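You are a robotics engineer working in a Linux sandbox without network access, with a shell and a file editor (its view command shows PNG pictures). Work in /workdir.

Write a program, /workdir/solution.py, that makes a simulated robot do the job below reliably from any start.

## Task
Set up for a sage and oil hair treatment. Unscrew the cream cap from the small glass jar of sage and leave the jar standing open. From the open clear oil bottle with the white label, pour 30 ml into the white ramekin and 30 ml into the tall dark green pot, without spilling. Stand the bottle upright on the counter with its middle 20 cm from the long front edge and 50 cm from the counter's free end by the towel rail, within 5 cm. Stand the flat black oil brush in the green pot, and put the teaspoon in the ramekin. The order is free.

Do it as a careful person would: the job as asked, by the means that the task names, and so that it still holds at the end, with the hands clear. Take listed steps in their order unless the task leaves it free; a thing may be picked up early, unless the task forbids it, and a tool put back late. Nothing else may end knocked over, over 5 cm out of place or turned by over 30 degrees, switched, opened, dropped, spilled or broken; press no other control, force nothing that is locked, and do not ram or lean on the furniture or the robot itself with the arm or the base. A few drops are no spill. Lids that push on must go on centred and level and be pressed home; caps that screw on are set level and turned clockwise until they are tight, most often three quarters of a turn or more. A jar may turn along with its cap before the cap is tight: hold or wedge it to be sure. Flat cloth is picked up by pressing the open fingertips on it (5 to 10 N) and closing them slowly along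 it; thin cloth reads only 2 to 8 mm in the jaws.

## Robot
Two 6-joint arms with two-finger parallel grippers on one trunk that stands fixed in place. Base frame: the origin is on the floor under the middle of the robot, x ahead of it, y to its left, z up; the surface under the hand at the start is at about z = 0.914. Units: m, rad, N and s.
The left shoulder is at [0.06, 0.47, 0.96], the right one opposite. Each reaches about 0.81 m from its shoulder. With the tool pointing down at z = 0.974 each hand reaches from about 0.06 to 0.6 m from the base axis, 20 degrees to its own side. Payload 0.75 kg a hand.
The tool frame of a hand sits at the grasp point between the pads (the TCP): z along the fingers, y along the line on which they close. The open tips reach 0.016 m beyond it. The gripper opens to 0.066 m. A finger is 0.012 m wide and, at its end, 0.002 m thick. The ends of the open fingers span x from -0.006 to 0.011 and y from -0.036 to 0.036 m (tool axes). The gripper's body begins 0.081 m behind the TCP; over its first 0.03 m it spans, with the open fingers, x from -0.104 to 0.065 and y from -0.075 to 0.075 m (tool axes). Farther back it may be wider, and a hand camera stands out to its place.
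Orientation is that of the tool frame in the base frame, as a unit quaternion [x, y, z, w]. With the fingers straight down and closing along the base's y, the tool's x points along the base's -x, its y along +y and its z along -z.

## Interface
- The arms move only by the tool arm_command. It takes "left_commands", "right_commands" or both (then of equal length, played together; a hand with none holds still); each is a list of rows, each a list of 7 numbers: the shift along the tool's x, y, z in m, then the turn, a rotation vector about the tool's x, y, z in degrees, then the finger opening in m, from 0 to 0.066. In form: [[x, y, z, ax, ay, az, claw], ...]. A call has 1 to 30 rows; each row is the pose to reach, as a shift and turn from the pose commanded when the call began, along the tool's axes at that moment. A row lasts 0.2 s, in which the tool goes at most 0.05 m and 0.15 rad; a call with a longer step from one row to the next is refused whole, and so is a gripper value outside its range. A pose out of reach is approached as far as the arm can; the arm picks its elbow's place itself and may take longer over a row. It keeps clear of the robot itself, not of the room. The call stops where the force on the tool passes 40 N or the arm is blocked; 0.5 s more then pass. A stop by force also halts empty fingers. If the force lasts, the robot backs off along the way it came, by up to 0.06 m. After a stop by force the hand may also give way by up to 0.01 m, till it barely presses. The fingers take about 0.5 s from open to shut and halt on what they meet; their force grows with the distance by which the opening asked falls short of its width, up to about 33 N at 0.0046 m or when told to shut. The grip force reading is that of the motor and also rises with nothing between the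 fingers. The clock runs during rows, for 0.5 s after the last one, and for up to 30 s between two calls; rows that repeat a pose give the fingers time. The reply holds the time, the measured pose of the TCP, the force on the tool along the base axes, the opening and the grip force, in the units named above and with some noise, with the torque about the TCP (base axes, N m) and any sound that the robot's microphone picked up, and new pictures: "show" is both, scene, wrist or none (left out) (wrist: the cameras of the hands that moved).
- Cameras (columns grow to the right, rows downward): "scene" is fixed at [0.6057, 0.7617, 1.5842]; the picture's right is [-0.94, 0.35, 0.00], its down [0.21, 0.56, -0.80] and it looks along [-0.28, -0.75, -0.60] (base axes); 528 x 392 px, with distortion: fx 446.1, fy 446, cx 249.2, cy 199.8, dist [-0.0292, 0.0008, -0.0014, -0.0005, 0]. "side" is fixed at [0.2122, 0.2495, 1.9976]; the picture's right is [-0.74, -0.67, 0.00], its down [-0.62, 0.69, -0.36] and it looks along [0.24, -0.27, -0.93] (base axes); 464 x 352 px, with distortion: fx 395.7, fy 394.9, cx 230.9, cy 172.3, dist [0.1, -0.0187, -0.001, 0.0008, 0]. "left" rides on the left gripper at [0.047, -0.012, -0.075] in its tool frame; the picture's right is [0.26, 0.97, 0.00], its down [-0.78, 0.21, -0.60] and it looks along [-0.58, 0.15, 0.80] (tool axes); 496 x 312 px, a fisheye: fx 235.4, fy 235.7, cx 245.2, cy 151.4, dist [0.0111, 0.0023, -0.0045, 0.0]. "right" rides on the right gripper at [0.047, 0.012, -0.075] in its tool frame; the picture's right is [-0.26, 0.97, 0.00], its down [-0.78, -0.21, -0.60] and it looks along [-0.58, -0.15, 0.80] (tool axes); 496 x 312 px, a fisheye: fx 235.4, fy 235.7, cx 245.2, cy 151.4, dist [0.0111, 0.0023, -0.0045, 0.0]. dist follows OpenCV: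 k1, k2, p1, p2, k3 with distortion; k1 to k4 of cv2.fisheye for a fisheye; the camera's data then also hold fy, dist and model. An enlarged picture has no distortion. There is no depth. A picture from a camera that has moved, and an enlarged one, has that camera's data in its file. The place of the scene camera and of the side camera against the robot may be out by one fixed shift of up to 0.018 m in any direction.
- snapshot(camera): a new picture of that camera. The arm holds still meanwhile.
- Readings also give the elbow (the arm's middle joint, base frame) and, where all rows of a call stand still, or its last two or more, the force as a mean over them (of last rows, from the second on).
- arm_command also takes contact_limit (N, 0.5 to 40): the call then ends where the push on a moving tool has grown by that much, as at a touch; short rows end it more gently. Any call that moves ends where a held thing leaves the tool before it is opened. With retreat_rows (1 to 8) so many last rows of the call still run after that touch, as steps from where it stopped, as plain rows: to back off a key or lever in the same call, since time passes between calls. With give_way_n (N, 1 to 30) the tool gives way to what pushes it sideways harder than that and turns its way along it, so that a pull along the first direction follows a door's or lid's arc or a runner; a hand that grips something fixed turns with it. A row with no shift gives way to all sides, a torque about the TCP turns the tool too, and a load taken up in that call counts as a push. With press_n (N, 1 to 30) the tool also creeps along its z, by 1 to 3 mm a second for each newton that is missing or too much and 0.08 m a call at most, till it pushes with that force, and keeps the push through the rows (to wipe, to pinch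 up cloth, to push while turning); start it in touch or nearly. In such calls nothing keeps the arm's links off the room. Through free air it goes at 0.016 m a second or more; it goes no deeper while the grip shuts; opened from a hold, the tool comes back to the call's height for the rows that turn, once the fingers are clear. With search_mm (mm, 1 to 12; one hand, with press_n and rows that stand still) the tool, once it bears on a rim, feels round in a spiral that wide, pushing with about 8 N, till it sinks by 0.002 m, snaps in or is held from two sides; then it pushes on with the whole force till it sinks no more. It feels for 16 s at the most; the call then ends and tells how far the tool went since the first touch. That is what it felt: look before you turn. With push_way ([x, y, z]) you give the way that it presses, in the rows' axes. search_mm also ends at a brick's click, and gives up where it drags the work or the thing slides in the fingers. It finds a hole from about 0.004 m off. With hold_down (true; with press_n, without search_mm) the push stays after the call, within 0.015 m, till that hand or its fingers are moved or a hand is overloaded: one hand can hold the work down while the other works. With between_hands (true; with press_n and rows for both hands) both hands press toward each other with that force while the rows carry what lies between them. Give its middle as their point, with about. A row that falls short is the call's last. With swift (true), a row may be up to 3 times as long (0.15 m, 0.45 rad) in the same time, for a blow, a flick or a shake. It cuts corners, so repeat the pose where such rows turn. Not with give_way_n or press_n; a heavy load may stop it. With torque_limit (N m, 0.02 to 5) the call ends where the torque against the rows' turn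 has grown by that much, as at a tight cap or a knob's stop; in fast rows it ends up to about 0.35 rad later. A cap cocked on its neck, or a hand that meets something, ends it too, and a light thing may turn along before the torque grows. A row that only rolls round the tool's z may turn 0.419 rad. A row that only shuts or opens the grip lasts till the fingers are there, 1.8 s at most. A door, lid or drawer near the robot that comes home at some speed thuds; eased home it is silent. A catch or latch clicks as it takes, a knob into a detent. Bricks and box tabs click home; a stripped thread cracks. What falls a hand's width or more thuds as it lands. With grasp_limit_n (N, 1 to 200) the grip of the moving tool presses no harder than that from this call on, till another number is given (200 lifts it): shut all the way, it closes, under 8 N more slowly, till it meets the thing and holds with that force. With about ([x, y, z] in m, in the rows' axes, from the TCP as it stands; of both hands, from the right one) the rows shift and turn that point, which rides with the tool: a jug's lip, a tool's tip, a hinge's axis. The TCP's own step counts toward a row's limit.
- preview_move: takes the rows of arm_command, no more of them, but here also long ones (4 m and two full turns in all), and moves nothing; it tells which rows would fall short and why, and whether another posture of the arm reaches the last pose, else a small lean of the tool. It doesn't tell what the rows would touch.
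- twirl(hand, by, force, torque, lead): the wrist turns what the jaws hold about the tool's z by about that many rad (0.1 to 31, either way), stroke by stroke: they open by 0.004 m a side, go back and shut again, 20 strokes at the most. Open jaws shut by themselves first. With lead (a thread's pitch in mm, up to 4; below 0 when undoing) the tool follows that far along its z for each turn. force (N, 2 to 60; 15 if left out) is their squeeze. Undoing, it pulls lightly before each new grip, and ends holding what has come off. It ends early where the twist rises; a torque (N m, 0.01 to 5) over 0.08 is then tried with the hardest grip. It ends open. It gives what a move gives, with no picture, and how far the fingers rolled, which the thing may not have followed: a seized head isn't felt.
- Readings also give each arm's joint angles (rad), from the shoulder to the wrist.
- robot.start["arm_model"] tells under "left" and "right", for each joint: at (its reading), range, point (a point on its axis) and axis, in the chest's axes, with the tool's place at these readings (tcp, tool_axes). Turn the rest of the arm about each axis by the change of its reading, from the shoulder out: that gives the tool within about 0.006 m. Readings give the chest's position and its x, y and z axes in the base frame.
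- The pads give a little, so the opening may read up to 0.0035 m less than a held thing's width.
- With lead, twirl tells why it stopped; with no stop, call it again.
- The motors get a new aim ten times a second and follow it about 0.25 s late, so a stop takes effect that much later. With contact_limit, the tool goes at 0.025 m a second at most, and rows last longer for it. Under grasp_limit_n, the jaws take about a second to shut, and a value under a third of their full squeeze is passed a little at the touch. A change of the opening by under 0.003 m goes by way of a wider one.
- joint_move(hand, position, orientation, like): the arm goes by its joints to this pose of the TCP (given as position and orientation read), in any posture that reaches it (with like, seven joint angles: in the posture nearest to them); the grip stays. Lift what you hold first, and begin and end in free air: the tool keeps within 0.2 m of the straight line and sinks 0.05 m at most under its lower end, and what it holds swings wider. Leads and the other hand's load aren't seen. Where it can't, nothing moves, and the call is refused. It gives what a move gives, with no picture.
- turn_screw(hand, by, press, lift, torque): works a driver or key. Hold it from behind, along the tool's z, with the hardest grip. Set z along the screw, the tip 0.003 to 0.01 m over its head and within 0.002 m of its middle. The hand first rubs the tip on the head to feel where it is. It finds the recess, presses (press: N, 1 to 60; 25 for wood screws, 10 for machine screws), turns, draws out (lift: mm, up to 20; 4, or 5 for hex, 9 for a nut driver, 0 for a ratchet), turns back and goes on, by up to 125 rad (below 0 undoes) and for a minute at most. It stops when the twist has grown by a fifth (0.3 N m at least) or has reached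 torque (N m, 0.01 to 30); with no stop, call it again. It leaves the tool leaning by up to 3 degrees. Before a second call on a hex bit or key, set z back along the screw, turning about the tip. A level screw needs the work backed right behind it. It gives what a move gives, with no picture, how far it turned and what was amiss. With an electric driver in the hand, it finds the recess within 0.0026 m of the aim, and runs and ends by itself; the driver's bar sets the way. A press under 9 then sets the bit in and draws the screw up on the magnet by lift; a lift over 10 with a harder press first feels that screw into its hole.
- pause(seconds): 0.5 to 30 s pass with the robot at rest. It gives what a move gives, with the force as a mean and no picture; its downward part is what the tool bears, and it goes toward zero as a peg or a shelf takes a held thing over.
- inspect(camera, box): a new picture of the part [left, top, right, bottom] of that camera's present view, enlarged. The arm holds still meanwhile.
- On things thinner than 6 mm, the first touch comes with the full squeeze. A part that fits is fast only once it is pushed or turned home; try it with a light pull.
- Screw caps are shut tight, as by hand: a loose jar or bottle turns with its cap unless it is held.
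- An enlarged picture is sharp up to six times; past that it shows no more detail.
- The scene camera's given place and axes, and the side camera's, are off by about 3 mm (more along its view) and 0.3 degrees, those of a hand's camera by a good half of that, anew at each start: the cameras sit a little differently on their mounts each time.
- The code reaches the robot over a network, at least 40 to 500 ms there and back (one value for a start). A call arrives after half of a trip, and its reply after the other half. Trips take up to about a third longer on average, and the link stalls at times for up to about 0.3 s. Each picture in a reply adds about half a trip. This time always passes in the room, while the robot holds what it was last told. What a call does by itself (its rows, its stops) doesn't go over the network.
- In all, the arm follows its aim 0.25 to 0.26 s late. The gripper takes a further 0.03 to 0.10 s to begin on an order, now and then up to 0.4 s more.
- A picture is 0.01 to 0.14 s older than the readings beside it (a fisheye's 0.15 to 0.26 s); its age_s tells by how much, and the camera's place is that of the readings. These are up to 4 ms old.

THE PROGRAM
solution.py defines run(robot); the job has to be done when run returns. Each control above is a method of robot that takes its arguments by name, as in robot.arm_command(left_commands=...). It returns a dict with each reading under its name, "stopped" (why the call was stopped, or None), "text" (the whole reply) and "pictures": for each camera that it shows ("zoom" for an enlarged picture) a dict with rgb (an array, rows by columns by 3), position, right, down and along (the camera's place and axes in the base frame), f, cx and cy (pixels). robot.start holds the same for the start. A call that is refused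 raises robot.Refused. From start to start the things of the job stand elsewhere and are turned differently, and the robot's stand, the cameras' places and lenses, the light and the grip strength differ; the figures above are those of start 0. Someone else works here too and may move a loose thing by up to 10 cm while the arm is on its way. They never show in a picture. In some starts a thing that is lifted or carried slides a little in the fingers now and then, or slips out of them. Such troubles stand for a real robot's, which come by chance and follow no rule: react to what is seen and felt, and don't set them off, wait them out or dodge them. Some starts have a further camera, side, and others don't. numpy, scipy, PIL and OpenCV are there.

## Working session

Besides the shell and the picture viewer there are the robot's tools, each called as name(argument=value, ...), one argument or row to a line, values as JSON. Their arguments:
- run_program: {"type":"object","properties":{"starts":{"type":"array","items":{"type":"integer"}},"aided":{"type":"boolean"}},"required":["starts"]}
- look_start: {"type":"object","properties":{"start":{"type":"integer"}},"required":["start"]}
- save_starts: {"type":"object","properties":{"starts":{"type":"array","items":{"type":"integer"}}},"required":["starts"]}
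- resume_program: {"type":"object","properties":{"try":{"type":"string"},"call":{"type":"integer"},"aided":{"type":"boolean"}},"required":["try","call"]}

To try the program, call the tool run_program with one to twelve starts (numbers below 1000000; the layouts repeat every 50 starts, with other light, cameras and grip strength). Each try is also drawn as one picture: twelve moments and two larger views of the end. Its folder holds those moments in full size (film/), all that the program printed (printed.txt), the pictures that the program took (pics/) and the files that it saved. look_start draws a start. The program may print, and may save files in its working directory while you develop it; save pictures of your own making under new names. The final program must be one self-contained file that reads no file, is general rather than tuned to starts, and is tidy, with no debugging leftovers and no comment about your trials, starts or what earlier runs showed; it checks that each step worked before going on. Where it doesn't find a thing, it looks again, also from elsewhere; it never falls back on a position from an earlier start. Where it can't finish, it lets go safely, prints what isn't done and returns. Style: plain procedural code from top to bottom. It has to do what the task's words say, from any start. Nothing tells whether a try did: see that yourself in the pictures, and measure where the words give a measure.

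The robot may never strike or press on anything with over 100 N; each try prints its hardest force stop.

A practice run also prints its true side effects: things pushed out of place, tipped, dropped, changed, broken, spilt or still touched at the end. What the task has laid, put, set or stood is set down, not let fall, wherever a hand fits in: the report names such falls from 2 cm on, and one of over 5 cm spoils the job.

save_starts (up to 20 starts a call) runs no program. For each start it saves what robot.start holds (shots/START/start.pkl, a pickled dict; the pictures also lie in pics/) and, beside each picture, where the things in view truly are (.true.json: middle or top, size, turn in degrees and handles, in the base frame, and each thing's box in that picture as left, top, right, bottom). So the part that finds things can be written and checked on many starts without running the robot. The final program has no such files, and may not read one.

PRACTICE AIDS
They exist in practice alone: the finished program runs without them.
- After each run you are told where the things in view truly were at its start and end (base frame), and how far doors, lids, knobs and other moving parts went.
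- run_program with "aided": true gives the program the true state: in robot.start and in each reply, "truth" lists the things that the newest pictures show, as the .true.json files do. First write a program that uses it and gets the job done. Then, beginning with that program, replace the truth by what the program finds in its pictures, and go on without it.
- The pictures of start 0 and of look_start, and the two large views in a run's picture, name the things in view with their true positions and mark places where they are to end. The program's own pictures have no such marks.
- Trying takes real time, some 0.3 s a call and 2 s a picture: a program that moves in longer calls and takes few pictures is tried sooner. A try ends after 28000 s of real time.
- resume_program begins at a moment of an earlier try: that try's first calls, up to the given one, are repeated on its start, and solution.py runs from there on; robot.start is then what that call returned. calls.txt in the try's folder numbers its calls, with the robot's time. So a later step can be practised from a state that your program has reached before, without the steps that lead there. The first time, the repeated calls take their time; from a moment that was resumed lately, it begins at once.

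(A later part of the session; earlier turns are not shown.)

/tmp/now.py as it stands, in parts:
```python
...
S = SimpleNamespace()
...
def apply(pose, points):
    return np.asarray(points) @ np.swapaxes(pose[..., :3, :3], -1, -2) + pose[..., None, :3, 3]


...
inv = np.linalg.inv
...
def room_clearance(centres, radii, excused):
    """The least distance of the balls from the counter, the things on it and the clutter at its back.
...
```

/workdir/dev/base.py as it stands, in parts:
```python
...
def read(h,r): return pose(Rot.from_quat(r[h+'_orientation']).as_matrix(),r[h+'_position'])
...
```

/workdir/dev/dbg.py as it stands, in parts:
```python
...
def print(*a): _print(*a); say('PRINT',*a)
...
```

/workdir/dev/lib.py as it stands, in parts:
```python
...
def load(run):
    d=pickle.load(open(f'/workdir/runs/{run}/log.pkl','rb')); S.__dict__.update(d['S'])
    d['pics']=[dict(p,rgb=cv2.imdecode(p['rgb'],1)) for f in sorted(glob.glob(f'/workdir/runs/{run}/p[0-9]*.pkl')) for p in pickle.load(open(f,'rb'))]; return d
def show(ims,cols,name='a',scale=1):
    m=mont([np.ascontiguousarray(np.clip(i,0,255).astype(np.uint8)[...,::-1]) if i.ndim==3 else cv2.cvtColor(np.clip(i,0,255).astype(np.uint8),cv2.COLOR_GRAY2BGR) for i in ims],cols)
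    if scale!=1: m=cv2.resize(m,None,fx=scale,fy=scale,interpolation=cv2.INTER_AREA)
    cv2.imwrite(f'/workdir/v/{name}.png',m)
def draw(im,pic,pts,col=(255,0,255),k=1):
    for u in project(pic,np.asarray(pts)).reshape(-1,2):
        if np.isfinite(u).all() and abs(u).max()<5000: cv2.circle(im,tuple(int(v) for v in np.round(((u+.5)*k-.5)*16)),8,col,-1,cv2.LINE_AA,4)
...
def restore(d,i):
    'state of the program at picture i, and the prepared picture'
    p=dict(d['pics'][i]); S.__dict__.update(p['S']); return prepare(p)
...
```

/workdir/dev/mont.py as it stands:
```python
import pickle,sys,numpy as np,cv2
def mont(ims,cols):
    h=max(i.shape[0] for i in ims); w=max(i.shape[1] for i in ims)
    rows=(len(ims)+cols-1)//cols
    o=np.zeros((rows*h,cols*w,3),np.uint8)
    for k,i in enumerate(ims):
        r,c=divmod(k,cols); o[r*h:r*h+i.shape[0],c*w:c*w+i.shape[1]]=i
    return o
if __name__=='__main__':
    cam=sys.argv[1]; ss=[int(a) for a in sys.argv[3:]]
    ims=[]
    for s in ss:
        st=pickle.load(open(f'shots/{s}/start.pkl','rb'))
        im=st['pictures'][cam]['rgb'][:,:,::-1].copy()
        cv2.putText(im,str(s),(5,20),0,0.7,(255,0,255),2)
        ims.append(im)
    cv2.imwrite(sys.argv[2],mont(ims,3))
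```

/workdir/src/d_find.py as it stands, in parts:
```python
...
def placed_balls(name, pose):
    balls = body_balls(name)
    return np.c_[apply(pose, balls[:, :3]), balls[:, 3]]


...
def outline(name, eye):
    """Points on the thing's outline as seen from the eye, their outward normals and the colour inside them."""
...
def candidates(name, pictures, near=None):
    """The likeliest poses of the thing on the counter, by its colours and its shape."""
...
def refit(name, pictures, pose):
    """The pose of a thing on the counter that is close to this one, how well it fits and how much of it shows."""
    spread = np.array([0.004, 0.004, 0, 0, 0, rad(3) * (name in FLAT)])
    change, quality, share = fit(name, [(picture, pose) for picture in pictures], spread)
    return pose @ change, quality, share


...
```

```bash
cd /workdir && grep -vE "  reg |   fit| glide" runs/025_start448/trace.txt | cut -c1-190 | awk '/teaspoon/{f=1} f' | head -60
```

```text
[281 p77 t492] ===== put the teaspoon in the ramekin
[282 p78 t492] PRINT While trying to put the teaspoon in the ramekin: the right hand has no room or reach.
[283 p79 t492] PRINT While trying to put the teaspoon in the ramekin: the right hand has no room or reach.
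[284 p80 t492] PRINT While trying to put the teaspoon in the ramekin: the right hand has no room or reach.
[285 p81 t492] PRINT While trying to put the teaspoon in the ramekin: the right hand has no room or reach.
[286 p82 t492] PRINT While trying to put the teaspoon in the ramekin: the right hand has no room or reach.
[286 p82 t492] ===== unscrew the jar's cap
[289 p84 t520] look_at jar right d[0.5, 1.1, 0.0] r[0.0, 0.0, 0.0] true[4, -4, 0] yaw52 tilt0/0
[289 p84 t520] reach right [[26, 3, 89, 2, 64, -3], [26, 9, 87, 2, 59, -2]]
[293 p85 t524] look_at jar right d[0.0, 0.0, 0.0] r[0.0, 0.0, 0.0] true[4, -4, 0] yaw52 tilt0/0
[296 p85 t531] fingers right 0 0.0435 z 0.0932 F [ 7.9  2.9 11.6]
[299 p86 t535] in_hand right jar d[0.0, 0.0, -0.0] r[0.0, 0.0, 0.0] gap 0.0436 true[5, -4, -1] yaw51 tilt0/1
[302 p88 t540] in_hand right jar d[0.0, 0.0, -0.0] r[0.0, 0.0, 0.0] gap 0.0436 true[3, -2, 1] yaw52 tilt1/1
[303 p89 t540] reach right [[50, 10, 85, -3, 60, 8], [50, 11, 90, -3, 54, 8]]
[314 p89 t556] fingers right 0.066 0.0654 z 0.0942 F [3.3 4.3 3.5]
[320 p91 t569] look_at jar left d[-8.2, 5.0, 0.0] r[0.0, 0.0, 0.0] true[-4, 4, 0] yaw51 tilt0/0
[320 p91 t569] reach left [[-79, 40, 92, -69, -65, 40], [-72, 43, 79, -69, -56, 48]]
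[325 p92 t575] look_at jar left d[1.4, -0.6, 0.0] r[0.0, 0.0, 0.0] true[-2, 4, 0] yaw51 tilt0/0
[328 p92 t581] fingers left 0 0.0366 z 0.04 F [-4.5 11.7  3.8]
[332 p95 t584] look_at jar right d[2.0, -9.6, 0.0] r[0.0, 0.0, 0.0] true[3, -3, 0] yaw51 tilt0/0
[332 p95 t584] reach right [[49, 28, 51, -1, 101, -9], [49, 28, 54, -1, 99, -9]]
[337 p96 t590] look_at jar right d[-0.0, -0.1, 0.0] r[0.0, 0.0, 0.0] true[2, -3, 0] yaw51 tilt0/0
[340 p96 t596] fingers right 0 0.0437 z 0.102 F [5.3 4.6 0.3]
[341 p96 t598] fingers right 0.066 0.0658 z 0.102 F [ 9.8 10.5  1. ]
[343 p96 t609]  roll right [167.8 167.3] [[383, -104, 1017], [386, -98, 953]] 0.0658
[348 p96 t615] fingers right 0 0.0433 z 0.0968 F [12.4 14.4  2.5]
[350 p96 t628]  roll right [-167.8 -167.4] [[385, -104, 1015], [385, -99, 954]] 0.0433
[354 p96 t636] fingers left 0.066 0.0657 z 0.0364 F [  3.7 -14.7  -6.1]
[361 p99 t652] in_hand right cap d[0.0, 0.0, 0.0] r[0.0, 0.0, 0.0] gap 0.0433 true[4, -3, -1] yaw-78 tilt1/2
[363 p101 t652] reach right [[30, 11, 95, -1, 74, -148], [30, 13, 99, -1, 68, -148]]
[372 p101 t666] fingers right 0.066 0.0659 z 0.0194 F [0.2 0.5 0. ]
[375 p102 t675] check_place cap d[2.3, 1.4, 0.0] r[0.0, 0.0, 0.0] true[2, -5, 0] yaw-77 tilt0/0
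[375 p102 t675] ===== put the jar back
[376 p103 t675] check_place open jar d[0.0, 0.4, 0.0] r[0.0, 0.0, 0.0] true[3, -4, 0] yaw52 tilt0/0
[380 p106 t683] look_at open jar right d[0.7, 0.7, 0.0] r[0.0, 0.0, 0.0] true[4, -3, 0] yaw52 tilt0/0
[380 p106 t683] reach right [[50, 3, 91, -3, 61, 8], [50, 10, 89, -2, 56, 7]]
[386 p108 t690] check_place open jar d[0.3, 0.9, 0.0] r[0.0, 0.0, 0.0] true[4, -2, 0] yaw52 tilt0/0
[386 p108 t690] look_at open jar right d[0.3, 0.9, 0.0] r[0.0, 0.0, 0.0] true[4, -2, 0] yaw52 tilt0/0
[392 p108 t700] fingers right 0 0.04 z 0.0758 F [-1.2 -0.5  5. ]
[395 p109 t704] in_hand right open jar d[0.0, 0.0, -0.0] r[0.0, 0.0, -0.0] gap 0.04 true[4, -3, -1] yaw51 tilt1/1
[399 p111 t709] in_hand right open jar d[0.0, 0.0, -0.0] r[0.0, 0.0, -0.0] gap 0.04 true[4, -5, -1] yaw52 tilt1/1
[400 p112 t709] reach right [[28, 9, 90, -4, 56, 12], [28, 11, 94, -5, 51, 12]]
[418 p112 t731] fingers right 0.066 0.0655 z 0.075 F [-2.3 -0.5 -3. ]
[421 p113 t737] check_place open jar d[-2.7, -4.7, 0.0] r[0.0, 0.0, -0.0] true[2, -8, 0] yaw52 tilt0/0
[421 p113 t737] ===== stand the brush in the pot
[425 p115 t748] look_at brush left d[3.3, 3.4, 0.0] r[0.0, 0.0, -0.2] true[3, 6, 0] yaw-1 tilt0/0
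[425 p115 t748] reach left [[-37, 11, 89, -4, 80, -102], [-37, 13, 95, -4, 73, -102]]
[430 p116 t756] look_at brush left d[3.1, 1.3, 0.0] r[0.0, 0.0, -0.1] true[3, 10, 0] yaw-1 tilt0/0
[437 p116 t764] fingers left 0 0.0106 z 0.0234 F [ 2.6 -1.  11.7]
[440 p117 t768] BRISTLES True d[0.1, -0.4, 0.4] r[0.0, -0.5, -0.5] true[5, 9, 0] yaw-0 tilt1/0 end [-98. 173.  36.]
[440 p117 t768] in_hand left brush d[0.1, -0.4, 0.4] r[0.0, -0.5, -0.5] gap 0.0106 true[5, 9, 0] yaw-0 tilt1/0
[444 p119 t776] BRISTLES True d[-3.0, 0.3, -0.0] r[0.0, 0.0, 0.5] true[3, -4, 1] yaw6 tilt79/80 end [ -1.   6. 121.]
[444 p119 t776] in_hand left brush d[-3.0, 0.3, -0.0] r[0.0, 0.0, 0.5] gap 0.0105 true[3, -4, 1] yaw6 tilt79/80
[445 p120 t776] check_place pot d[-0.5, -0.7, 0.0] r[0.0, 0.0, 0.0] true[5, 0, 0] yaw-62 tilt0/0
[445 p120 t776] reach left [[-11, 29, 60, -83, 79, -95], [-11, 32, 75, -87, 76, -77]]
[452 p121 t783] BRISTLES True d[-0.0, -0.3, 0.0] r[-0.0, -0.0, -0.5] true[3, -4, 2] yaw2 tilt79/80 end [ -0.   7. 116.]
[454 p122 t786] BRISTLES True d[0.1, 0.7, 0.3] r[0.0, -0.5, 1.0] true[3, 1, -1] yaw4 tilt79/80 end [ 1. 11. 79.]
[460 p122 t795] fingers left 0.034 0.0338 z 0.151 F [-9.6  1.8 -0.1]
[463 p123 t804] LEAN brush 0.985 1
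[463 p123 t804] ===== pour 30 ml into the ramekin
```

View /workdir/runs/025_start448/film.png

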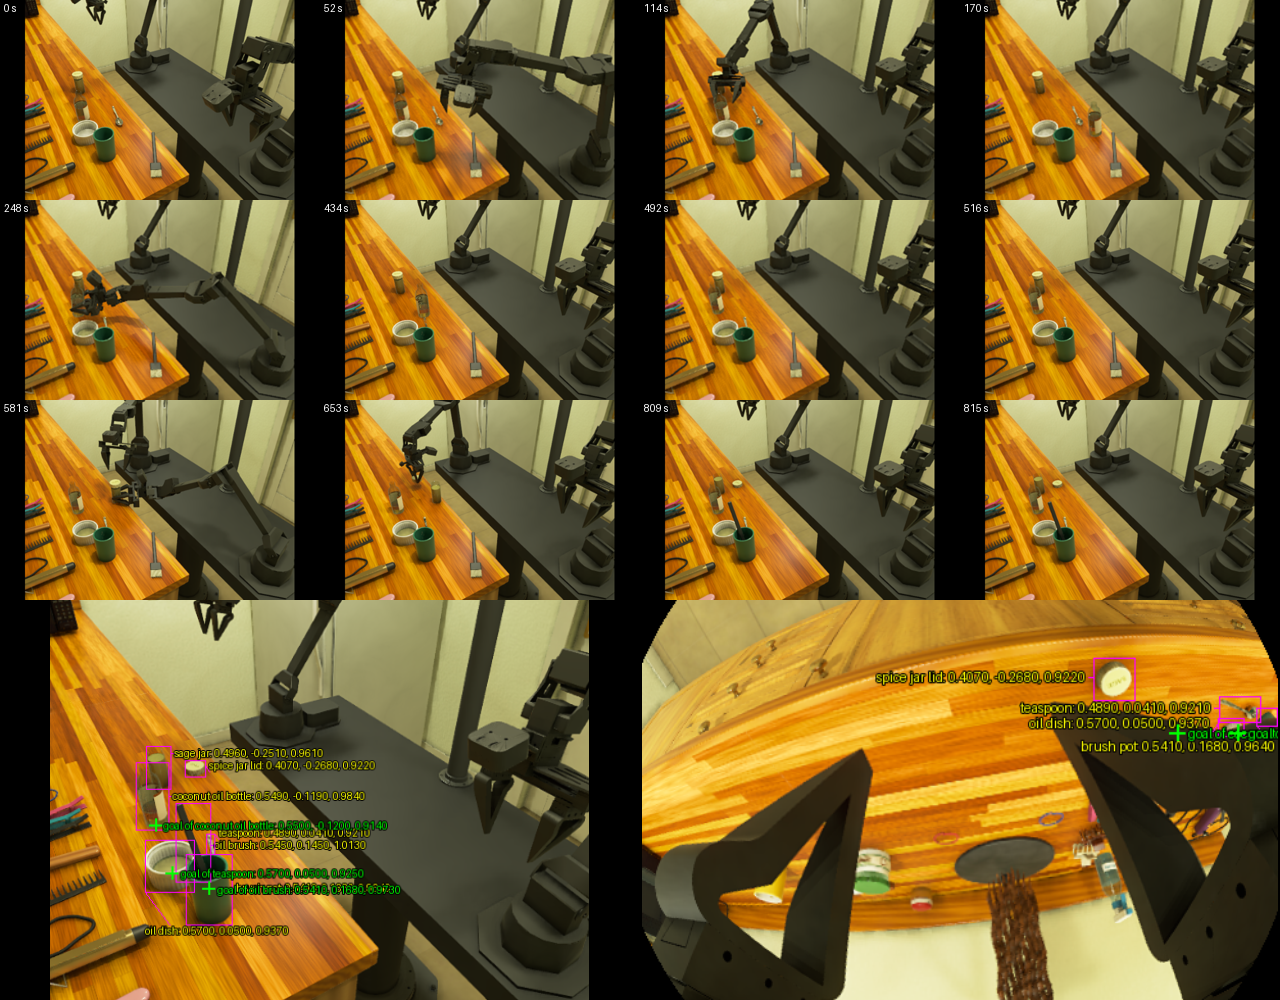

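```bash
cd /workdir && grep -E "p(1[6-9]|2[0-3]|69|70|7[7-9]) " runs/025_start448/trace.txt | grep -v " glide\|  reg" | cut -c1-190; cat > /tmp/t1.py <<'E'
exec(open('/workdir/dev/lib.py').read())
d=load('025_start448'); p=restore(d,70); print(p['truth']['teaspoon'])
im=p['rgb'].copy(); known=S.place['spoon']
for pose,score in candidates('spoon',[p],known):
    pose,q,sh=refit('spoon',[p],pose); b=placed_balls('spoon',pose); S.place.pop('spoon',None)
    print(score,q,sh,pose[:2,3],np.degrees(np.arctan2(pose[1,0],pose[0,0])),room_clearance(b[:,:3],b[:,3],{'counter':1}))
    draw(im,p,apply(pose,outline('spoon',apply(inv(pose),[p['pose'][:3,3]])[0])[0]))
show([p['rgb'],im],2)
E
python3 /tmp/t1.py
```

```text
[35 p18 t82]    fit pot [18, 6, 7] 0.831 1 d[0.2, 0.3, 0.0] r[0.0, 0.0, 0.0]
[35 p18 t82]    fit ramekin [18, 6, 7] 0.894 1 d[0.7, -1.6, 0.0] r[0.0, 0.0, 0.0]
[35 p18 t82]    fit jar [18, 6, 7] 0.775 1 d[2.3, -1.7, 0.0] r[0.0, 0.0, 0.0]
[35 p18 t82]    fit bottle [18, 6, 7] 0.786 1 d[-0.4, 0.1, 0.0] r[0.0, 0.0, 0.0]
[35 p18 t82]    fit bottle [18, 6, 7] 0.762 1 d[11.3, -23.0, 0.0] r[0.0, 0.0, 0.0]
[35 p18 t82]    fit bottle [18, 6, 7] 0.188 1 d[4.1, -2.7, 0.0] r[0.0, 0.0, 0.0]
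[35 p18 t82]    fit brush [18, 6, 7] 0.879 1 d[-2.2, -0.7, 0.0] r[0.0, 0.0, 1.7]
[35 p18 t82]    fit brush [18, 6, 7] 0.204 1 d[-5.2, 0.7, 0.0] r[0.0, 0.0, 0.5]
[35 p18 t82]    fit brush [18, 6, 7] 0.674 1 d[0.5, 0.3, 0.0] r[0.0, 0.0, 1.5]
[35 p18 t82]    fit spoon [18, 6, 7] 0.866 1 d[1.4, 0.5, 0.0] r[0.0, 0.0, -1.5]
[35 p18 t82]    fit spoon [18, 6, 7] 0.35 1 d[-1.3, -2.1, 0.0] r[0.0, 0.0, 1.3]
[35 p18 t82] survey ['scene'] 0.35 0.378 [ 0.001 -0.002] ['pot true[6, -1, 0] yaw-62 tilt0/0', 'ramekin true[5, -2, 0] yaw-180 tilt0/0', 'jar true[3, -5, 0] yaw52 tilt0/0', 'bottle true[4, -
[35 p18 t82] ===== pour 30 ml into the ramekin
[39 p20 t95]    fit bottle [20] 0.95 1 d[3.5, 3.9, 3.5] r[0.0, 0.0, -0.3]
[39 p20 t95]    fit bottle [20] 0.951 1 d[0.2, 0.2, -0.0] r[0.0, 0.0, -0.1]
[39 p20 t95]    fit bottle [20] 0.951 1 d[0.0, 0.1, 0.0] r[0.0, 0.0, -0.6]
[39 p20 t95]    fit bottle [20] 0.951 1 d[0.0, -0.0, -0.0] r[0.0, 0.0, -0.1]
[39 p20 t95]    fit bottle [20] 0.949 1 d[3.4, 3.9, 6.4] r[0.0, 0.0, 0.0]
[39 p20 t95]    fit bottle [20] 0.951 1 d[0.2, 0.2, 0.1] r[0.0, 0.0, 0.0]
[39 p20 t95]    fit bottle [20] 0.945 1 d[2.5, 3.0, 1.1] r[0.0, 0.0, -0.8]
[39 p20 t95]    fit bottle [20] 0.948 1 d[0.1, 0.2, 0.0] r[0.0, 0.0, 0.2]
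[39 p20 t95] look_at bottle left d[1.9, 3.7, 0.0] r[0.0, 0.0, -61.1] true[5, 0, 0] yaw-0 tilt0/0
[39 p20 t95] PRINT While trying to pour 30 ml into the ramekin: the left hand has no room or reach.
[40 p20 t97] fingers left 0.066 0.0661 z 0.0746 F [-7.4 13.8  1.5]
[46 p22 t114]    fit bottle [22] 0.978 1 d[0.5, 0.3, 2.6] r[0.0, 0.0, 0.4]
[46 p22 t114]    fit bottle [22] 0.978 1 d[0.3, -0.3, 0.1] r[0.0, 0.0, -0.0]
[46 p22 t114]    fit bottle [22] 0.979 1 d[-0.4, 0.8, 0.3] r[0.0, 0.0, -1.3]
[46 p22 t114]    fit bottle [22] 0.978 1 d[-0.1, 0.2, -0.0] r[0.0, 0.0, -0.3]
[46 p22 t114]    fit bottle [22] 0.976 1 d[0.3, 0.3, 5.3] r[0.0, 0.0, 1.0]
[46 p22 t114]    fit bottle [22] 0.978 1 d[0.2, -0.1, 0.3] r[0.0, 0.0, 0.6]
[46 p22 t114]    fit bottle [22] 0.979 1 d[0.3, 0.7, -0.1] r[0.0, 0.0, -1.4]
[46 p22 t114]    fit bottle [22] 0.978 1 d[0.2, -0.2, -0.0] r[0.0, 0.0, 0.4]
[46 p22 t114] look_at bottle right d[2.3, -3.1, 0.0] r[0.0, 0.0, -2.7] true[4, -4, 0] yaw-3 tilt0/0
[46 p22 t114] reach right [[32, 21, 101, -72, -24, 63], [35, 31, 83, -88, -20, 82]]
[52 p23 t121]    fit bottle [23] 0.972 1 d[1.9, -3.1, -0.5] r[0.0, 0.0, -0.4]
[52 p23 t121]    fit bottle [23] 0.971 1 d[0.0, -0.0, 0.0] r[0.0, 0.0, -0.4]
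[52 p23 t121]    fit bottle [23] 0.971 1 d[0.0, 0.0, 0.0] r[0.0, 0.0, 0.0]
[52 p23 t121]    fit bottle [23] 0.971 1 d[-0.0, 0.0, 0.0] r[0.0, 0.0, -0.1]
[52 p23 t121]    fit bottle [23] 0.95 1 d[1.4, -2.5, 2.5] r[0.0, 0.0, -0.5]
[52 p23 t121]    fit bottle [23] 0.97 1 d[0.5, -0.5, -0.1] r[0.0, 0.0, 0.4]
[52 p23 t121]    fit bottle [23] 0.969 1 d[1.8, -2.9, -3.3] r[0.0, 0.0, -0.2]
[52 p23 t121]    fit bottle [23] 0.971 1 d[0.1, -0.2, -0.1] r[0.0, 0.0, -0.1]
[52 p23 t121] look_at bottle right d[-1.0, -0.0, 0.0] r[0.0, 0.0, 1.1] true[3, -3, 0] yaw-2 tilt0/0
[56 p23 t129] fingers right 0 0.0441 z 0.0488 F [-8.9 -8.3  4.1]
[245 p70 t434]    fit spoon [70] 0.63 0.681 d[2.0, -5.3, 0.0] r[0.0, 0.0, 0.7]
[245 p70 t434]    fit spoon [70] 0.111 1 d[-1.2, -4.8, 0.0] r[0.0, 0.0, -1.0]
[245 p70 t434]    fit spoon [70] 0.177 0.931 d[2.3, 1.0, 0.0] r[0.0, 0.0, -1.1]
[245 p70 t434] look_over MOVED spoon d[43.0, -78.2, 0.0] r[0.0, 0.0, 37.2] true[26, -20, 0] yaw41 tilt0/1
[281 p77 t492]    fit bottle [77] 0.769 1 d[-0.9, 1.8, 0.0] r[0.0, 0.0, 0.0]
[281 p77 t492] check_place bottle d[-0.9, 1.8, 0.0] r[0.0, 0.0, -0.0] true[4, -1, 0] yaw1 tilt0/0
[281 p77 t492] ===== put the teaspoon in the ramekin
[282 p78 t492] PRINT While trying to put the teaspoon in the ramekin: the right hand has no room or reach.
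[283 p79 t492] PRINT While trying to put the teaspoon in the ramekin: the right hand has no room or reach.
{'name': 'teaspoon', 'centre': [0.489, 0.041, 0.921], 'size': [0.14, 0.029, 0.014], 'yaw': 75.0, 'tilt': 1, 'foot_top_z': [0.914, 0.928], 'handles': [[0.484, 0.022, 0.921]]}
0.35569978 0.6302393674850464 0.6805555555555556 [0.5149 0.021 ] 115.71028481980446 0.01586050502043996
0.34467235 0.11056276410818101 1.0 [0.3713 0.1216] 134.01484435900562 -0.0038704395596624065
0.2912786 0.17738430202007294 0.9305555555555556 [0.4824 0.0839] -81.07612157375263 0.02444335035699095
```

View /workdir/v/a.png

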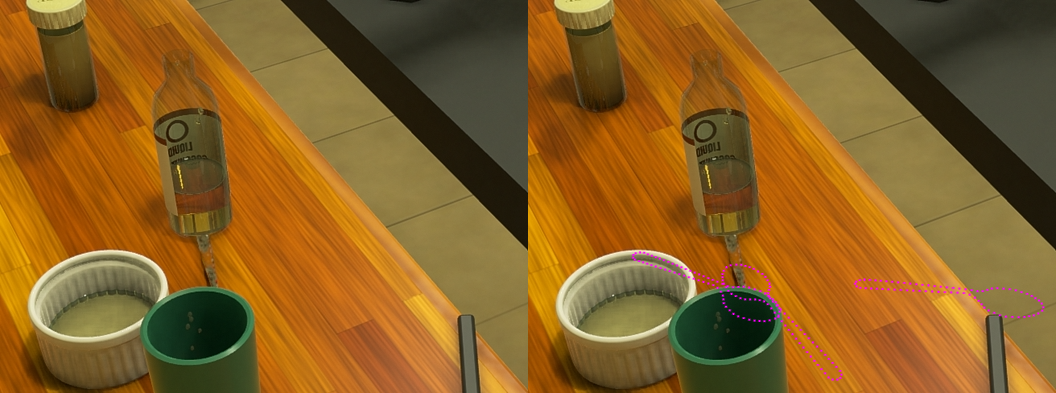

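```bash
cd /workdir && grep -E "TIP|POURED|LEVEL|=====.*pour" runs/025_start422/trace.txt | cut -c1-170 | head -40; python3 - <<'E'
import pickle
d=pickle.load(open('/workdir/runs/025_start449/log.pkl','rb'))
print([ (i,t['centre']) for i,l in enumerate(d['log']) for t in l['r'].get('truth') or [] if t['name']=='spice jar lid'][-3:], len(d['log']))
E
```

```text
[35 p18 t86] ===== pour 30 ml into the ramekin
[82 p33 t187] LEVEL 0.0788 0.0632 0.0938 window 67.5
[92 p35 t208] TIP right 18.6 84.56 84.18 3.5 miss 7.63 [ 35.8  18.6 107.9  28.3 -28.4 -24.1]
[95 p36 t214] LEVEL 0.0671 0.0581 0.0759 window 67.3
[95 p36 t214] POURED ramekin want 18.6 got 19.1 sum 19.1 left 101.4 e 0.04
[103 p38 t230] TIP right 7.13 85.20 85.44 1.2 miss 3.32 [ 36.1  18.6 107.1  27.9 -28.8 -23.5]
[107 p39 t236] LEVEL 0.0627 0.0549 0.0681 window 67.3
[107 p39 t236] POURED ramekin want 7.1 got 7.1 sum 26.2 left 94.3 e 0.02
[115 p41 t258] TIP right 2.87 85.28 84.93 6.7 miss 2.39 [ 36.1  18.7 107.   27.7 -28.5 -22.7]
[119 p42 t264] LEVEL 0.0595 0.0523 0.0639 window 67.3
[119 p42 t264] POURED ramekin want 2.9 got 5.3 sum 31.5 left 88.9 e 0.32
[119 p42 t264] ===== pour 30 ml into the pot
[127 p46 t278] LEVEL 0.0598 0.0558 0.0631 window 66.2
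[134 p48 t294] TIP right 18.6 88.65 88.76 1.7 miss 1.17 [ 56.9  20.1  95.8  76.6 -43.6 -64. ]
[137 p49 t299] LEVEL 0.0526 0.04 0.0564 window 66.5
[137 p49 t299] POURED pot want 18.6 got 11.7 sum 11.7 left 77.8 e -0.26
[145 p51 t317] TIP right 11.6 89.70 89.87 1.5 miss 1.21 [ 57.1  20.2  95.4  76.8 -43.9 -63.3]
[148 p52 t321] LEVEL 0.0459 0.0377 0.0523 window 63.8
[148 p52 t321] POURED pot want 11.6 got 10.9 sum 22.7 left 66.8 e -0.32
[157 p54 t340] TIP right 5.01 90.05 90.45 0.7 miss 0.736 [ 56.9  20.3  94.5  77.3 -43.6 -63.2]
[161 p55 t345] LEVEL 0.0392 0.0364 0.0471 window 63.4
[161 p55 t345] POURED pot want 5.0 got 10.9 sum 33.6 left 55.9 e 0.20
[395 p109 t774] ===== pour 30 ml into the ramekin
[395 p109 t774] ===== pour 30 ml into the pot
[(397, [0.416, -0.053, 0.922]), (398, [0.416, -0.053, 0.922]), (399, [0.416, -0.053, 0.922])] 407
```

```bash
cd /workdir && grep -E "p(4[6-9]|5[0-5]) " runs/025_start422/trace.txt | grep -v " glide" | cut -c1-170; cat dev/lv4.py; python3 dev/lv4.py 025_start422 | tail; grep -h POURED runs/02[345]*/trace.txt | awk '{w=$7; g=$9; printf "%s:%s/%s ", substr($5,1,1), w, g}' | fold -w 200
```

```text
[127 p46 t278]    fit label 0.84 0.331 d[-0.1, -0.3, -0.1] r[-0.3, 0.2, -0.3]
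[127 p46 t278]    fit bottle [46] 0.879 1 d[0.9, -0.4, 0.1] r[-0.2, -0.7, -0.7]
[127 p46 t278]    fit bottle [46] 0.884 1 d[0.1, -0.0, -0.2] r[-0.0, -0.0, -0.1]
[127 p46 t278]    fit label 0.84 0.111 d[-1.2, 0.1, 0.1] r[-0.0, 1.0, 0.5]
[127 p46 t278]    fit label 0.834 0.209 d[-0.2, -0.3, 0.0] r[-0.3, 0.2, -0.1]
[127 p46 t278] in_hand right bottle d[-0.1, -0.3, -0.1] r[-0.3, 0.2, -0.3] gap 0.0426 true[2, -1, 4] yaw3 tilt0/2
[127 p46 t278] LEVEL 0.0598 0.0558 0.0631 window 66.2
[127 p46 t278]    fit label 0.834 0.209 d[-0.2, -0.3, 0.0] r[-0.3, 0.2, -0.1]
[129 p47 t281]    fit label 0.848 0.443 d[-0.3, -0.5, -0.3] r[-0.3, 0.0, -0.3]
[129 p47 t281]    fit bottle [47] 0.898 1 d[-0.6, -0.8, -0.0] r[-0.2, 0.2, 0.5]
[129 p47 t281]    fit bottle [47] 0.898 1 d[0.0, 0.0, 0.0] r[0.0, 0.0, 0.0]
[129 p47 t281]    fit label 0.84 0.234 d[0.2, 0.3, -0.2] r[-0.1, -0.2, -0.8]
[129 p47 t281]    fit label 0.918 0.143 d[0.0, -0.5, 0.0] r[-0.3, -0.0, 0.3]
[129 p47 t281] in_hand right bottle d[-0.3, -1.0, -0.3] r[-0.7, 0.0, -0.0] gap 0.0426 true[3, -2, 6] yaw3 tilt11/12
[130 p48 t281]    fit pot [48, 47] 0.714 1 d[-0.3, 0.1, 0.0] r[0.0, 0.0, 0.0]
[130 p48 t281] check_place pot d[-0.3, 0.1, 0.0] r[0.0, 0.0, 0.0] true[1, 1, 0] yaw-154 tilt0/0
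[134 p48 t294] TIP right 18.6 88.65 88.76 1.7 miss 1.17 [ 56.9  20.1  95.8  76.6 -43.6 -64. ]
[137 p49 t299]    fit label 0.947 0.793 d[0.2, -0.3, 0.8] r[-0.3, 0.2, -0.1]
[137 p49 t299]    fit bottle [49] 0.934 1 d[0.0, -0.3, 0.9] r[-0.3, 0.2, 0.2]
[137 p49 t299]    fit bottle [49] 0.937 1 d[0.3, 0.0, 0.1] r[-0.0, -0.1, -0.0]
[137 p49 t299]    fit label 0.947 0.201 d[-0.1, -0.0, -0.2] r[-0.0, 0.0, -0.3]
[137 p49 t299]    fit label 0.946 0.103 d[-0.0, -0.3, 0.0] r[-0.2, 0.0, 0.2]
[137 p49 t299] in_hand right bottle d[0.2, -0.3, 0.8] r[-0.3, 0.2, -0.1] gap 0.0426 true[3, -1, 5] yaw3 tilt2/2
[137 p49 t299] LEVEL 0.0526 0.04 0.0564 window 66.5
[137 p49 t299]    fit label 0.946 0.103 d[-0.0, -0.3, 0.0] r[-0.2, 0.0, 0.2]
[137 p49 t299] POURED pot want 18.6 got 11.7 sum 11.7 left 77.8 e -0.26
[140 p50 t303]    fit label 0.949 0.64 d[-0.2, -0.2, -0.7] r[-0.2, 0.0, 0.1]
[140 p50 t303]    fit bottle [50] 0.949 1 d[-0.6, -0.0, -0.6] r[-0.1, 0.1, -0.5]
[140 p50 t303]    fit bottle [50] 0.95 1 d[0.0, 0.0, 0.0] r[0.0, 0.0, 0.0]
[140 p50 t303]    fit label 0.949 0.194 d[0.3, -0.1, -0.1] r[-0.0, -0.1, 0.6]
[140 p50 t303]    fit label 0.949 0.0563 d[-0.0, -0.1, 0.0] r[-0.1, 0.0, 0.0]
[140 p50 t303] in_hand right bottle d[-0.2, -0.2, -0.7] r[-0.2, 0.0, 0.1] gap 0.0426 true[2, -2, 6] yaw4 tilt12/13
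[141 p51 t303]    fit pot [51, 50] 0.718 1 d[-0.0, -0.0, 0.0] r[0.0, 0.0, 0.0]
[141 p51 t303] check_place pot d[-0.0, -0.0, 0.0] r[0.0, 0.0, 0.0] true[1, 1, 0] yaw-154 tilt0/0
[145 p51 t317] TIP right 11.6 89.70 89.87 1.5 miss 1.21 [ 57.1  20.2  95.4  76.8 -43.9 -63.3]
[148 p52 t321]    fit label 0.98 1.04 d[1.1, 0.2, 0.4] r[-0.1, -0.2, -3.0]
[148 p52 t321]    fit bottle [52] 0.946 1 d[1.3, 0.3, 0.5] r[-0.1, -0.3, -3.2]
[148 p52 t321]    fit bottle [52] 0.949 1 d[0.3, 0.1, -0.0] r[0.1, -0.2, 0.0]
[148 p52 t321]    fit label 0.98 0.176 d[-0.5, -0.2, -0.1] r[-0.0, 0.4, 0.2]
[148 p52 t321]    fit label 0.98 0.0633 d[0.0, -0.0, 0.0] r[-0.0, 0.0, -0.1]
[148 p52 t321] in_hand right bottle d[1.1, 0.2, 0.4] r[-0.1, -0.2, -3.0] gap 0.0425 true[3, 0, 5] yaw4 tilt2/2
[148 p52 t321] LEVEL 0.0459 0.0377 0.0523 window 63.8
[148 p52 t321]    fit label 0.98 0.0633 d[0.0, -0.0, 0.0] r[-0.0, 0.0, -0.1]
[148 p52 t321] POURED pot want 11.6 got 10.9 sum 22.7 left 66.8 e -0.32
[152 p53 t326]    fit label 0.946 0.129 d[-0.1, 0.1, -0.1] r[-0.0, 0.2, -0.2]
[152 p53 t326] in_hand right bottle d[-0.0, -0.0, 0.0] r[0.0, 0.0, 0.0] gap 0.0425 true[3, -1, 7] yaw4 tilt12/12
[153 p54 t326]    fit pot [54, 53] 0.715 1 d[-0.0, 0.0, 0.0] r[0.0, 0.0, 0.0]
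[153 p54 t326] check_place pot d[-0.0, 0.0, 0.0] r[0.0, 0.0, 0.0] true[1, 1, 0] yaw-154 tilt0/0
[157 p54 t340] TIP right 5.01 90.05 90.45 0.7 miss 0.736 [ 56.9  20.3  94.5  77.3 -43.6 -63.2]
[161 p55 t345]    fit label 0.661 1.28 d[0.9, -0.4, -1.3] r[0.4, -0.2, 3.4]
[161 p55 t345]    fit bottle [55] 0.913 1 d[4.2, 1.9, -0.2] r[0.4, -0.1, -0.0]
[161 p55 t345]    fit bottle [55] 0.919 1 d[0.1, 0.4, 0.0] r[-0.0, 0.2, -0.8]
[161 p55 t345]    fit label 0.844 0.212 d[-0.3, -0.6, 0.2] r[-0.2, 0.1, 0.9]
[161 p55 t345]    fit bottle [55] 0.938 0.794 d[5.6, 2.7, 19.2] r[0.6, -0.7, -1.3]
[161 p55 t345]    fit bottle [55] 0.93 1 d[0.3, 0.1, 0.8] r[0.2, -0.4, 0.2]
[161 p55 t345]    fit label 0.843 0.25 d[-1.7, -1.0, 0.2] r[-0.5, 1.3, 1.2]
[161 p55 t345]    fit bottle [55] 0.545 0.642 d[2.5, 1.1, 4.6] r[0.8, -1.4, 1.9]
[161 p55 t345]    fit bottle [55] 0.577 0.679 d[0.9, 0.3, -0.3] r[0.2, -0.4, -0.2]
[161 p55 t345]    fit label 0.399 0.331 d[-1.5, -1.1, 0.5] r[-0.9, 1.9, 0.8]
[161 p55 t345]    fit label 0.88 0.193 d[0.3, 0.4, -0.0] r[0.3, -0.2, -0.3]
[161 p55 t345] in_hand right bottle d[4.3, 2.1, 0.1] r[0.5, -0.0, -0.2] gap 0.041 true[3, -2, 6] yaw4 tilt1/0
[161 p55 t345] LEVEL 0.0392 0.0364 0.0471 window 63.4
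[161 p55 t345]    fit label 0.943 0.17 d[0.3, 0.4, -0.0] r[0.3, -0.2, -0.2]
[161 p55 t345] POURED pot want 5.0 got 10.9 sum 33.6 left 55.9 e 0.20
[161 p55 t345] ===== stand the bottle at its place
exec(open('/workdir/dev/lib.py').read())
ims=[]
for run in sys.argv[1:]:
    d=load(run); row=[]
    for p in d['pics']:
        i=p['i']
        if p['camera'] in HANDS and p['why'][0]=='look_in_hand' and p['why'][2] in('pour_some','pour','gauge') and i+1<len(d['pics']):
            p=restore(d,i); h=p['camera']; nxt=d['pics'][i+1]['S']
            if h not in nxt['held']: continue
            pose=tool_pose(h)@nxt['held'][h][1]; oil=nxt['oil'] or 120
            eye=toward_camera(p,pose)[0]; A=np.arctan2(eye[1],eye[0])+rad(np.arange(-65,65,1.)); lev=BOTTLE_FLOOR+oil/ML_PER_METRE
            Z=lev+np.arange(.014,-.014,-.0002)
            dz=(pose[2,3]-apply(pose,on_wall(A,0.,OIL_RADIUS))[:,2])/pose[2,2]; im=sample(p,p["rgb"].astype(np.float32),apply(pose,on_wall(A[None],Z[:,None]+dz,OIL_RADIUS)))[0]; im=np.ascontiguousarray((im*170/np.percentile(im,80)).clip(0,255).astype(np.uint8))
            im[70,::8]=im[70,1::8]=(0,0,255); cv2.putText(im,f"{oil:.1f} w{np.degrees(window_angle(nxt['held'][h][1])):.0f}",(2,12),0,.4,(0,0,255)); row.append(im)
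    ims+=(row+[np.zeros_like(row[0])]*10)[:10]
show(ims,10)
r:18.6/17.8 r:7.9/8.8 r:2.7/5.0 p:18.6/18.3 p:7.6/6.8 p:3.5/3.6 r:18.6/16.6 r:8.6/7.5 r:4.1/8.5 p:18.6/27.6 p:2.1/4.8 r:18.6/11.9 r:11.5/13.7 r:3.3/4.6 p:18.6/22.2 p:5.3/5.3 p:2.1/3.4 r:18.6/15.3 r:9.
4/9.0 r:4.1/3.6 r:1.9/4.3 p:18.6/16.1 p:8.9/6.9 p:4.8/3.5 p:2.7/3.1 r:18.6/17.3 r:8.2/12.1 p:18.6/20.3 p:6.4/7.2 p:2.1/2.4 r:18.6/18.8 r:7.3/8.3 r:2.3/3.9 p:18.6/21.3 p:5.8/7.2 r:18.6/14.3 r:10.0/4.9 
r:7.1/6.7 r:3.1/3.1 p:18.6/18.4 p:7.5/9.7 p:1.7/1.6 r:18.6/15.4 r:9.4/7.6 r:4.8/3.6 r:2.7/3.5 p:18.6/20.4 p:6.3/6.4 p:2.5/3.4 r:18.6/19.1 r:7.1/7.5 r:2.6/3.2 p:18.6/12.2 p:11.3/8.1 p:6.4/6.1 p:2.7/2.3
 r:18.6/18.3 r:7.6/8.9 r:2.3/2.2 p:18.6/17.7 p:8.0/8.1 p:3.1/0.1 p:3.1/3.7 r:18.6/17.5 r:8.1/7.5 r:3.6/4.3 p:18.6/16.1 p:8.9/9.4 p:3.3/4.3 r:18.6/16.5 r:8.7/8.1 r:3.8/6.7 p:18.6/15.9 p:9.1/7.9 p:4.3/4
.7 p:1.5/0.0 p:1.5/0.3 r:18.6/18.7 r:7.4/9.2 r:1.8/0.7 p:18.6/16.6 p:8.7/8.9 p:3.3/3.2 r:18.6/18.9 r:7.3/6.4 r:3.4/3.8 p:18.6/18.4 p:7.5/7.5 p:3.0/3.9 r:18.6/19.7 r:6.8/7.1 r:2.5/2.3 p:18.6/20.2 p:6.5
/5.5 p:3.1/3.8 r:18.6/19.0 r:7.2/7.3 r:2.8/3.4 p:18.6/19.1 p:7.1/7.8 p:2.4/0.1 p:2.3/2.9 p:18.6/18.8 p:7.3/8.4 p:2.3/1.9 r:18.6/29.3 r:18.6/19.1 r:7.1/7.1 r:2.9/5.3 p:18.6/11.7 p:11.6/10.9 p:5.0/10.9 
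r:18.6/20.6 r:6.3/8.9 p:18.6/12.4 p:11.2/8.3 p:6.2/2.8 p:4.5/5.4 r:18.6/20.5 r:6.3/8.9 p:18.6/17.8 p:7.9/7.6 p:3.4/3.1 r:18.6/16.5 r:8.7/7.0 r:4.5/3.8 r:2.2/1.8 p:18.6/20.1 p:6.5/6.3 p:2.8/3.5 r:18.6/
21.4 r:5.8/7.1 r:1.5/2.2 p:18.6/16.3 p:8.8/6.5 p:5.0/4.3 p:2.4/2.2 r:18.6/17.7 r:8.0/8.9 r:2.7/2.6 p:18.6/16.1 p:9.0/7.9 p:4.2/3.6 p:2.1/2.9 
```

View /workdir/v/a.png

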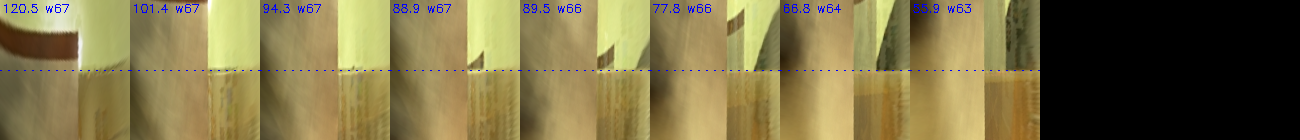

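```bash
cd /workdir && grep -l "got 29.3\|got 27.6\|want 4.1 got 8.5" runs/02[345]*/trace.txt; for f in $(grep -l "got 29.3\|got 27.6\|want 4.1 got 8.5" runs/02[345]*/trace.txt); do echo $f; grep -E "in_hand (left|right) bottle|TIP|POURED" $f | cut -c1-160 | grep -B5 -A1 -E "got 29.3|got 27.6|want 4.1 got 8.5"; done
```

```text
runs/023_start369/trace.txt
runs/025_start411/trace.txt
runs/023_start369/trace.txt
[107 p45 t197] TIP right 8.62 85.77 85.53 3.2
[108 p46 t197] in_hand right bottle d[-0.1, -0.0, 0.5] r[0.0, -0.1, 0.0] gap 0.0432 true[-3, -2, 3] yaw-3 tilt11/12
[108 p46 t197] POURED ramekin want 8.6 got 7.5 sum 24.1 left 93.1 e -0.26 miss 1.7
[115 p48 t212] TIP right 4.15 86.03 86.08 1.7
[116 p49 t212] in_hand right bottle d[-0.9, -1.2, -1.3] r[-0.9, -1.7, -5.4] gap 0.0429 true[-3, -2, 3] yaw-6 tilt13/15
[116 p49 t212] POURED ramekin want 4.1 got 8.5 sum 32.6 left 84.6 e 0.20 miss 4.3
[121 p52 t221] in_hand right bottle d[1.1, -0.6, 0.3] r[-0.5, -1.0, -0.1] gap 0.0429 true[-4, 0, 3] yaw-7 tilt17/18
[125 p55 t226] in_hand right bottle d[1.5, -0.1, -0.2] r[-0.5, -0.9, 0.9] gap 0.0429 true[-5, 0, 3] yaw-5 tilt17/17
[132 p57 t241] TIP right 18.6 90.09 90.77 0.8
[133 p58 t241] in_hand right bottle d[1.4, 0.2, 0.4] r[-0.4, -1.4, 1.5] gap 0.0431 true[-5, 0, 3] yaw-4 tilt19/17
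[133 p58 t241] POURED pot want 18.6 got 27.6 sum 27.6 left 53.0 e 0.56 miss 3.1
[140 p60 t256] TIP right 2.06 90.49 90.79 0.6
runs/025_start411/trace.txt
[170 p64 t249] in_hand right bottle d[0.5, 0.4, -1.0] r[0.2, 1.3, 3.4] gap 0.0423 true[-8, 5, 6] yaw5 tilt2/2
[177 p67 t257] in_hand right bottle d[0.0, 0.1, -0.5] r[0.2, 0.1, -0.1] gap 0.0423 true[-8, 5, 4] yaw5 tilt0/0
[181 p68 t261] in_hand right bottle d[-0.0, 0.0, -0.0] r[-0.0, 0.0, -0.0] gap 0.0423 true[-8, 4, 6] yaw5 tilt16/16
[187 p70 t275] TIP right 18.6 88.90 88.71 2.6 miss 1.77 [ 49.3  45.6  54.4  80.5  42.1 -88.7]
[191 p71 t280] in_hand right bottle d[8.9, 2.2, -0.2] r[0.1, -3.7, 1.1] gap 0.0406 true[-9, 5, 4] yaw4 tilt4/3
[191 p71 t280] POURED ramekin want 18.6 got 29.3 sum 29.3 left 61.2 e 0.36
[196 p74 t287] in_hand right bottle d[0.0, -0.0, 0.0] r[0.0, -0.0, -0.0] gap 0.0406 true[-4, 7, 6] yaw5 tilt0/1
```

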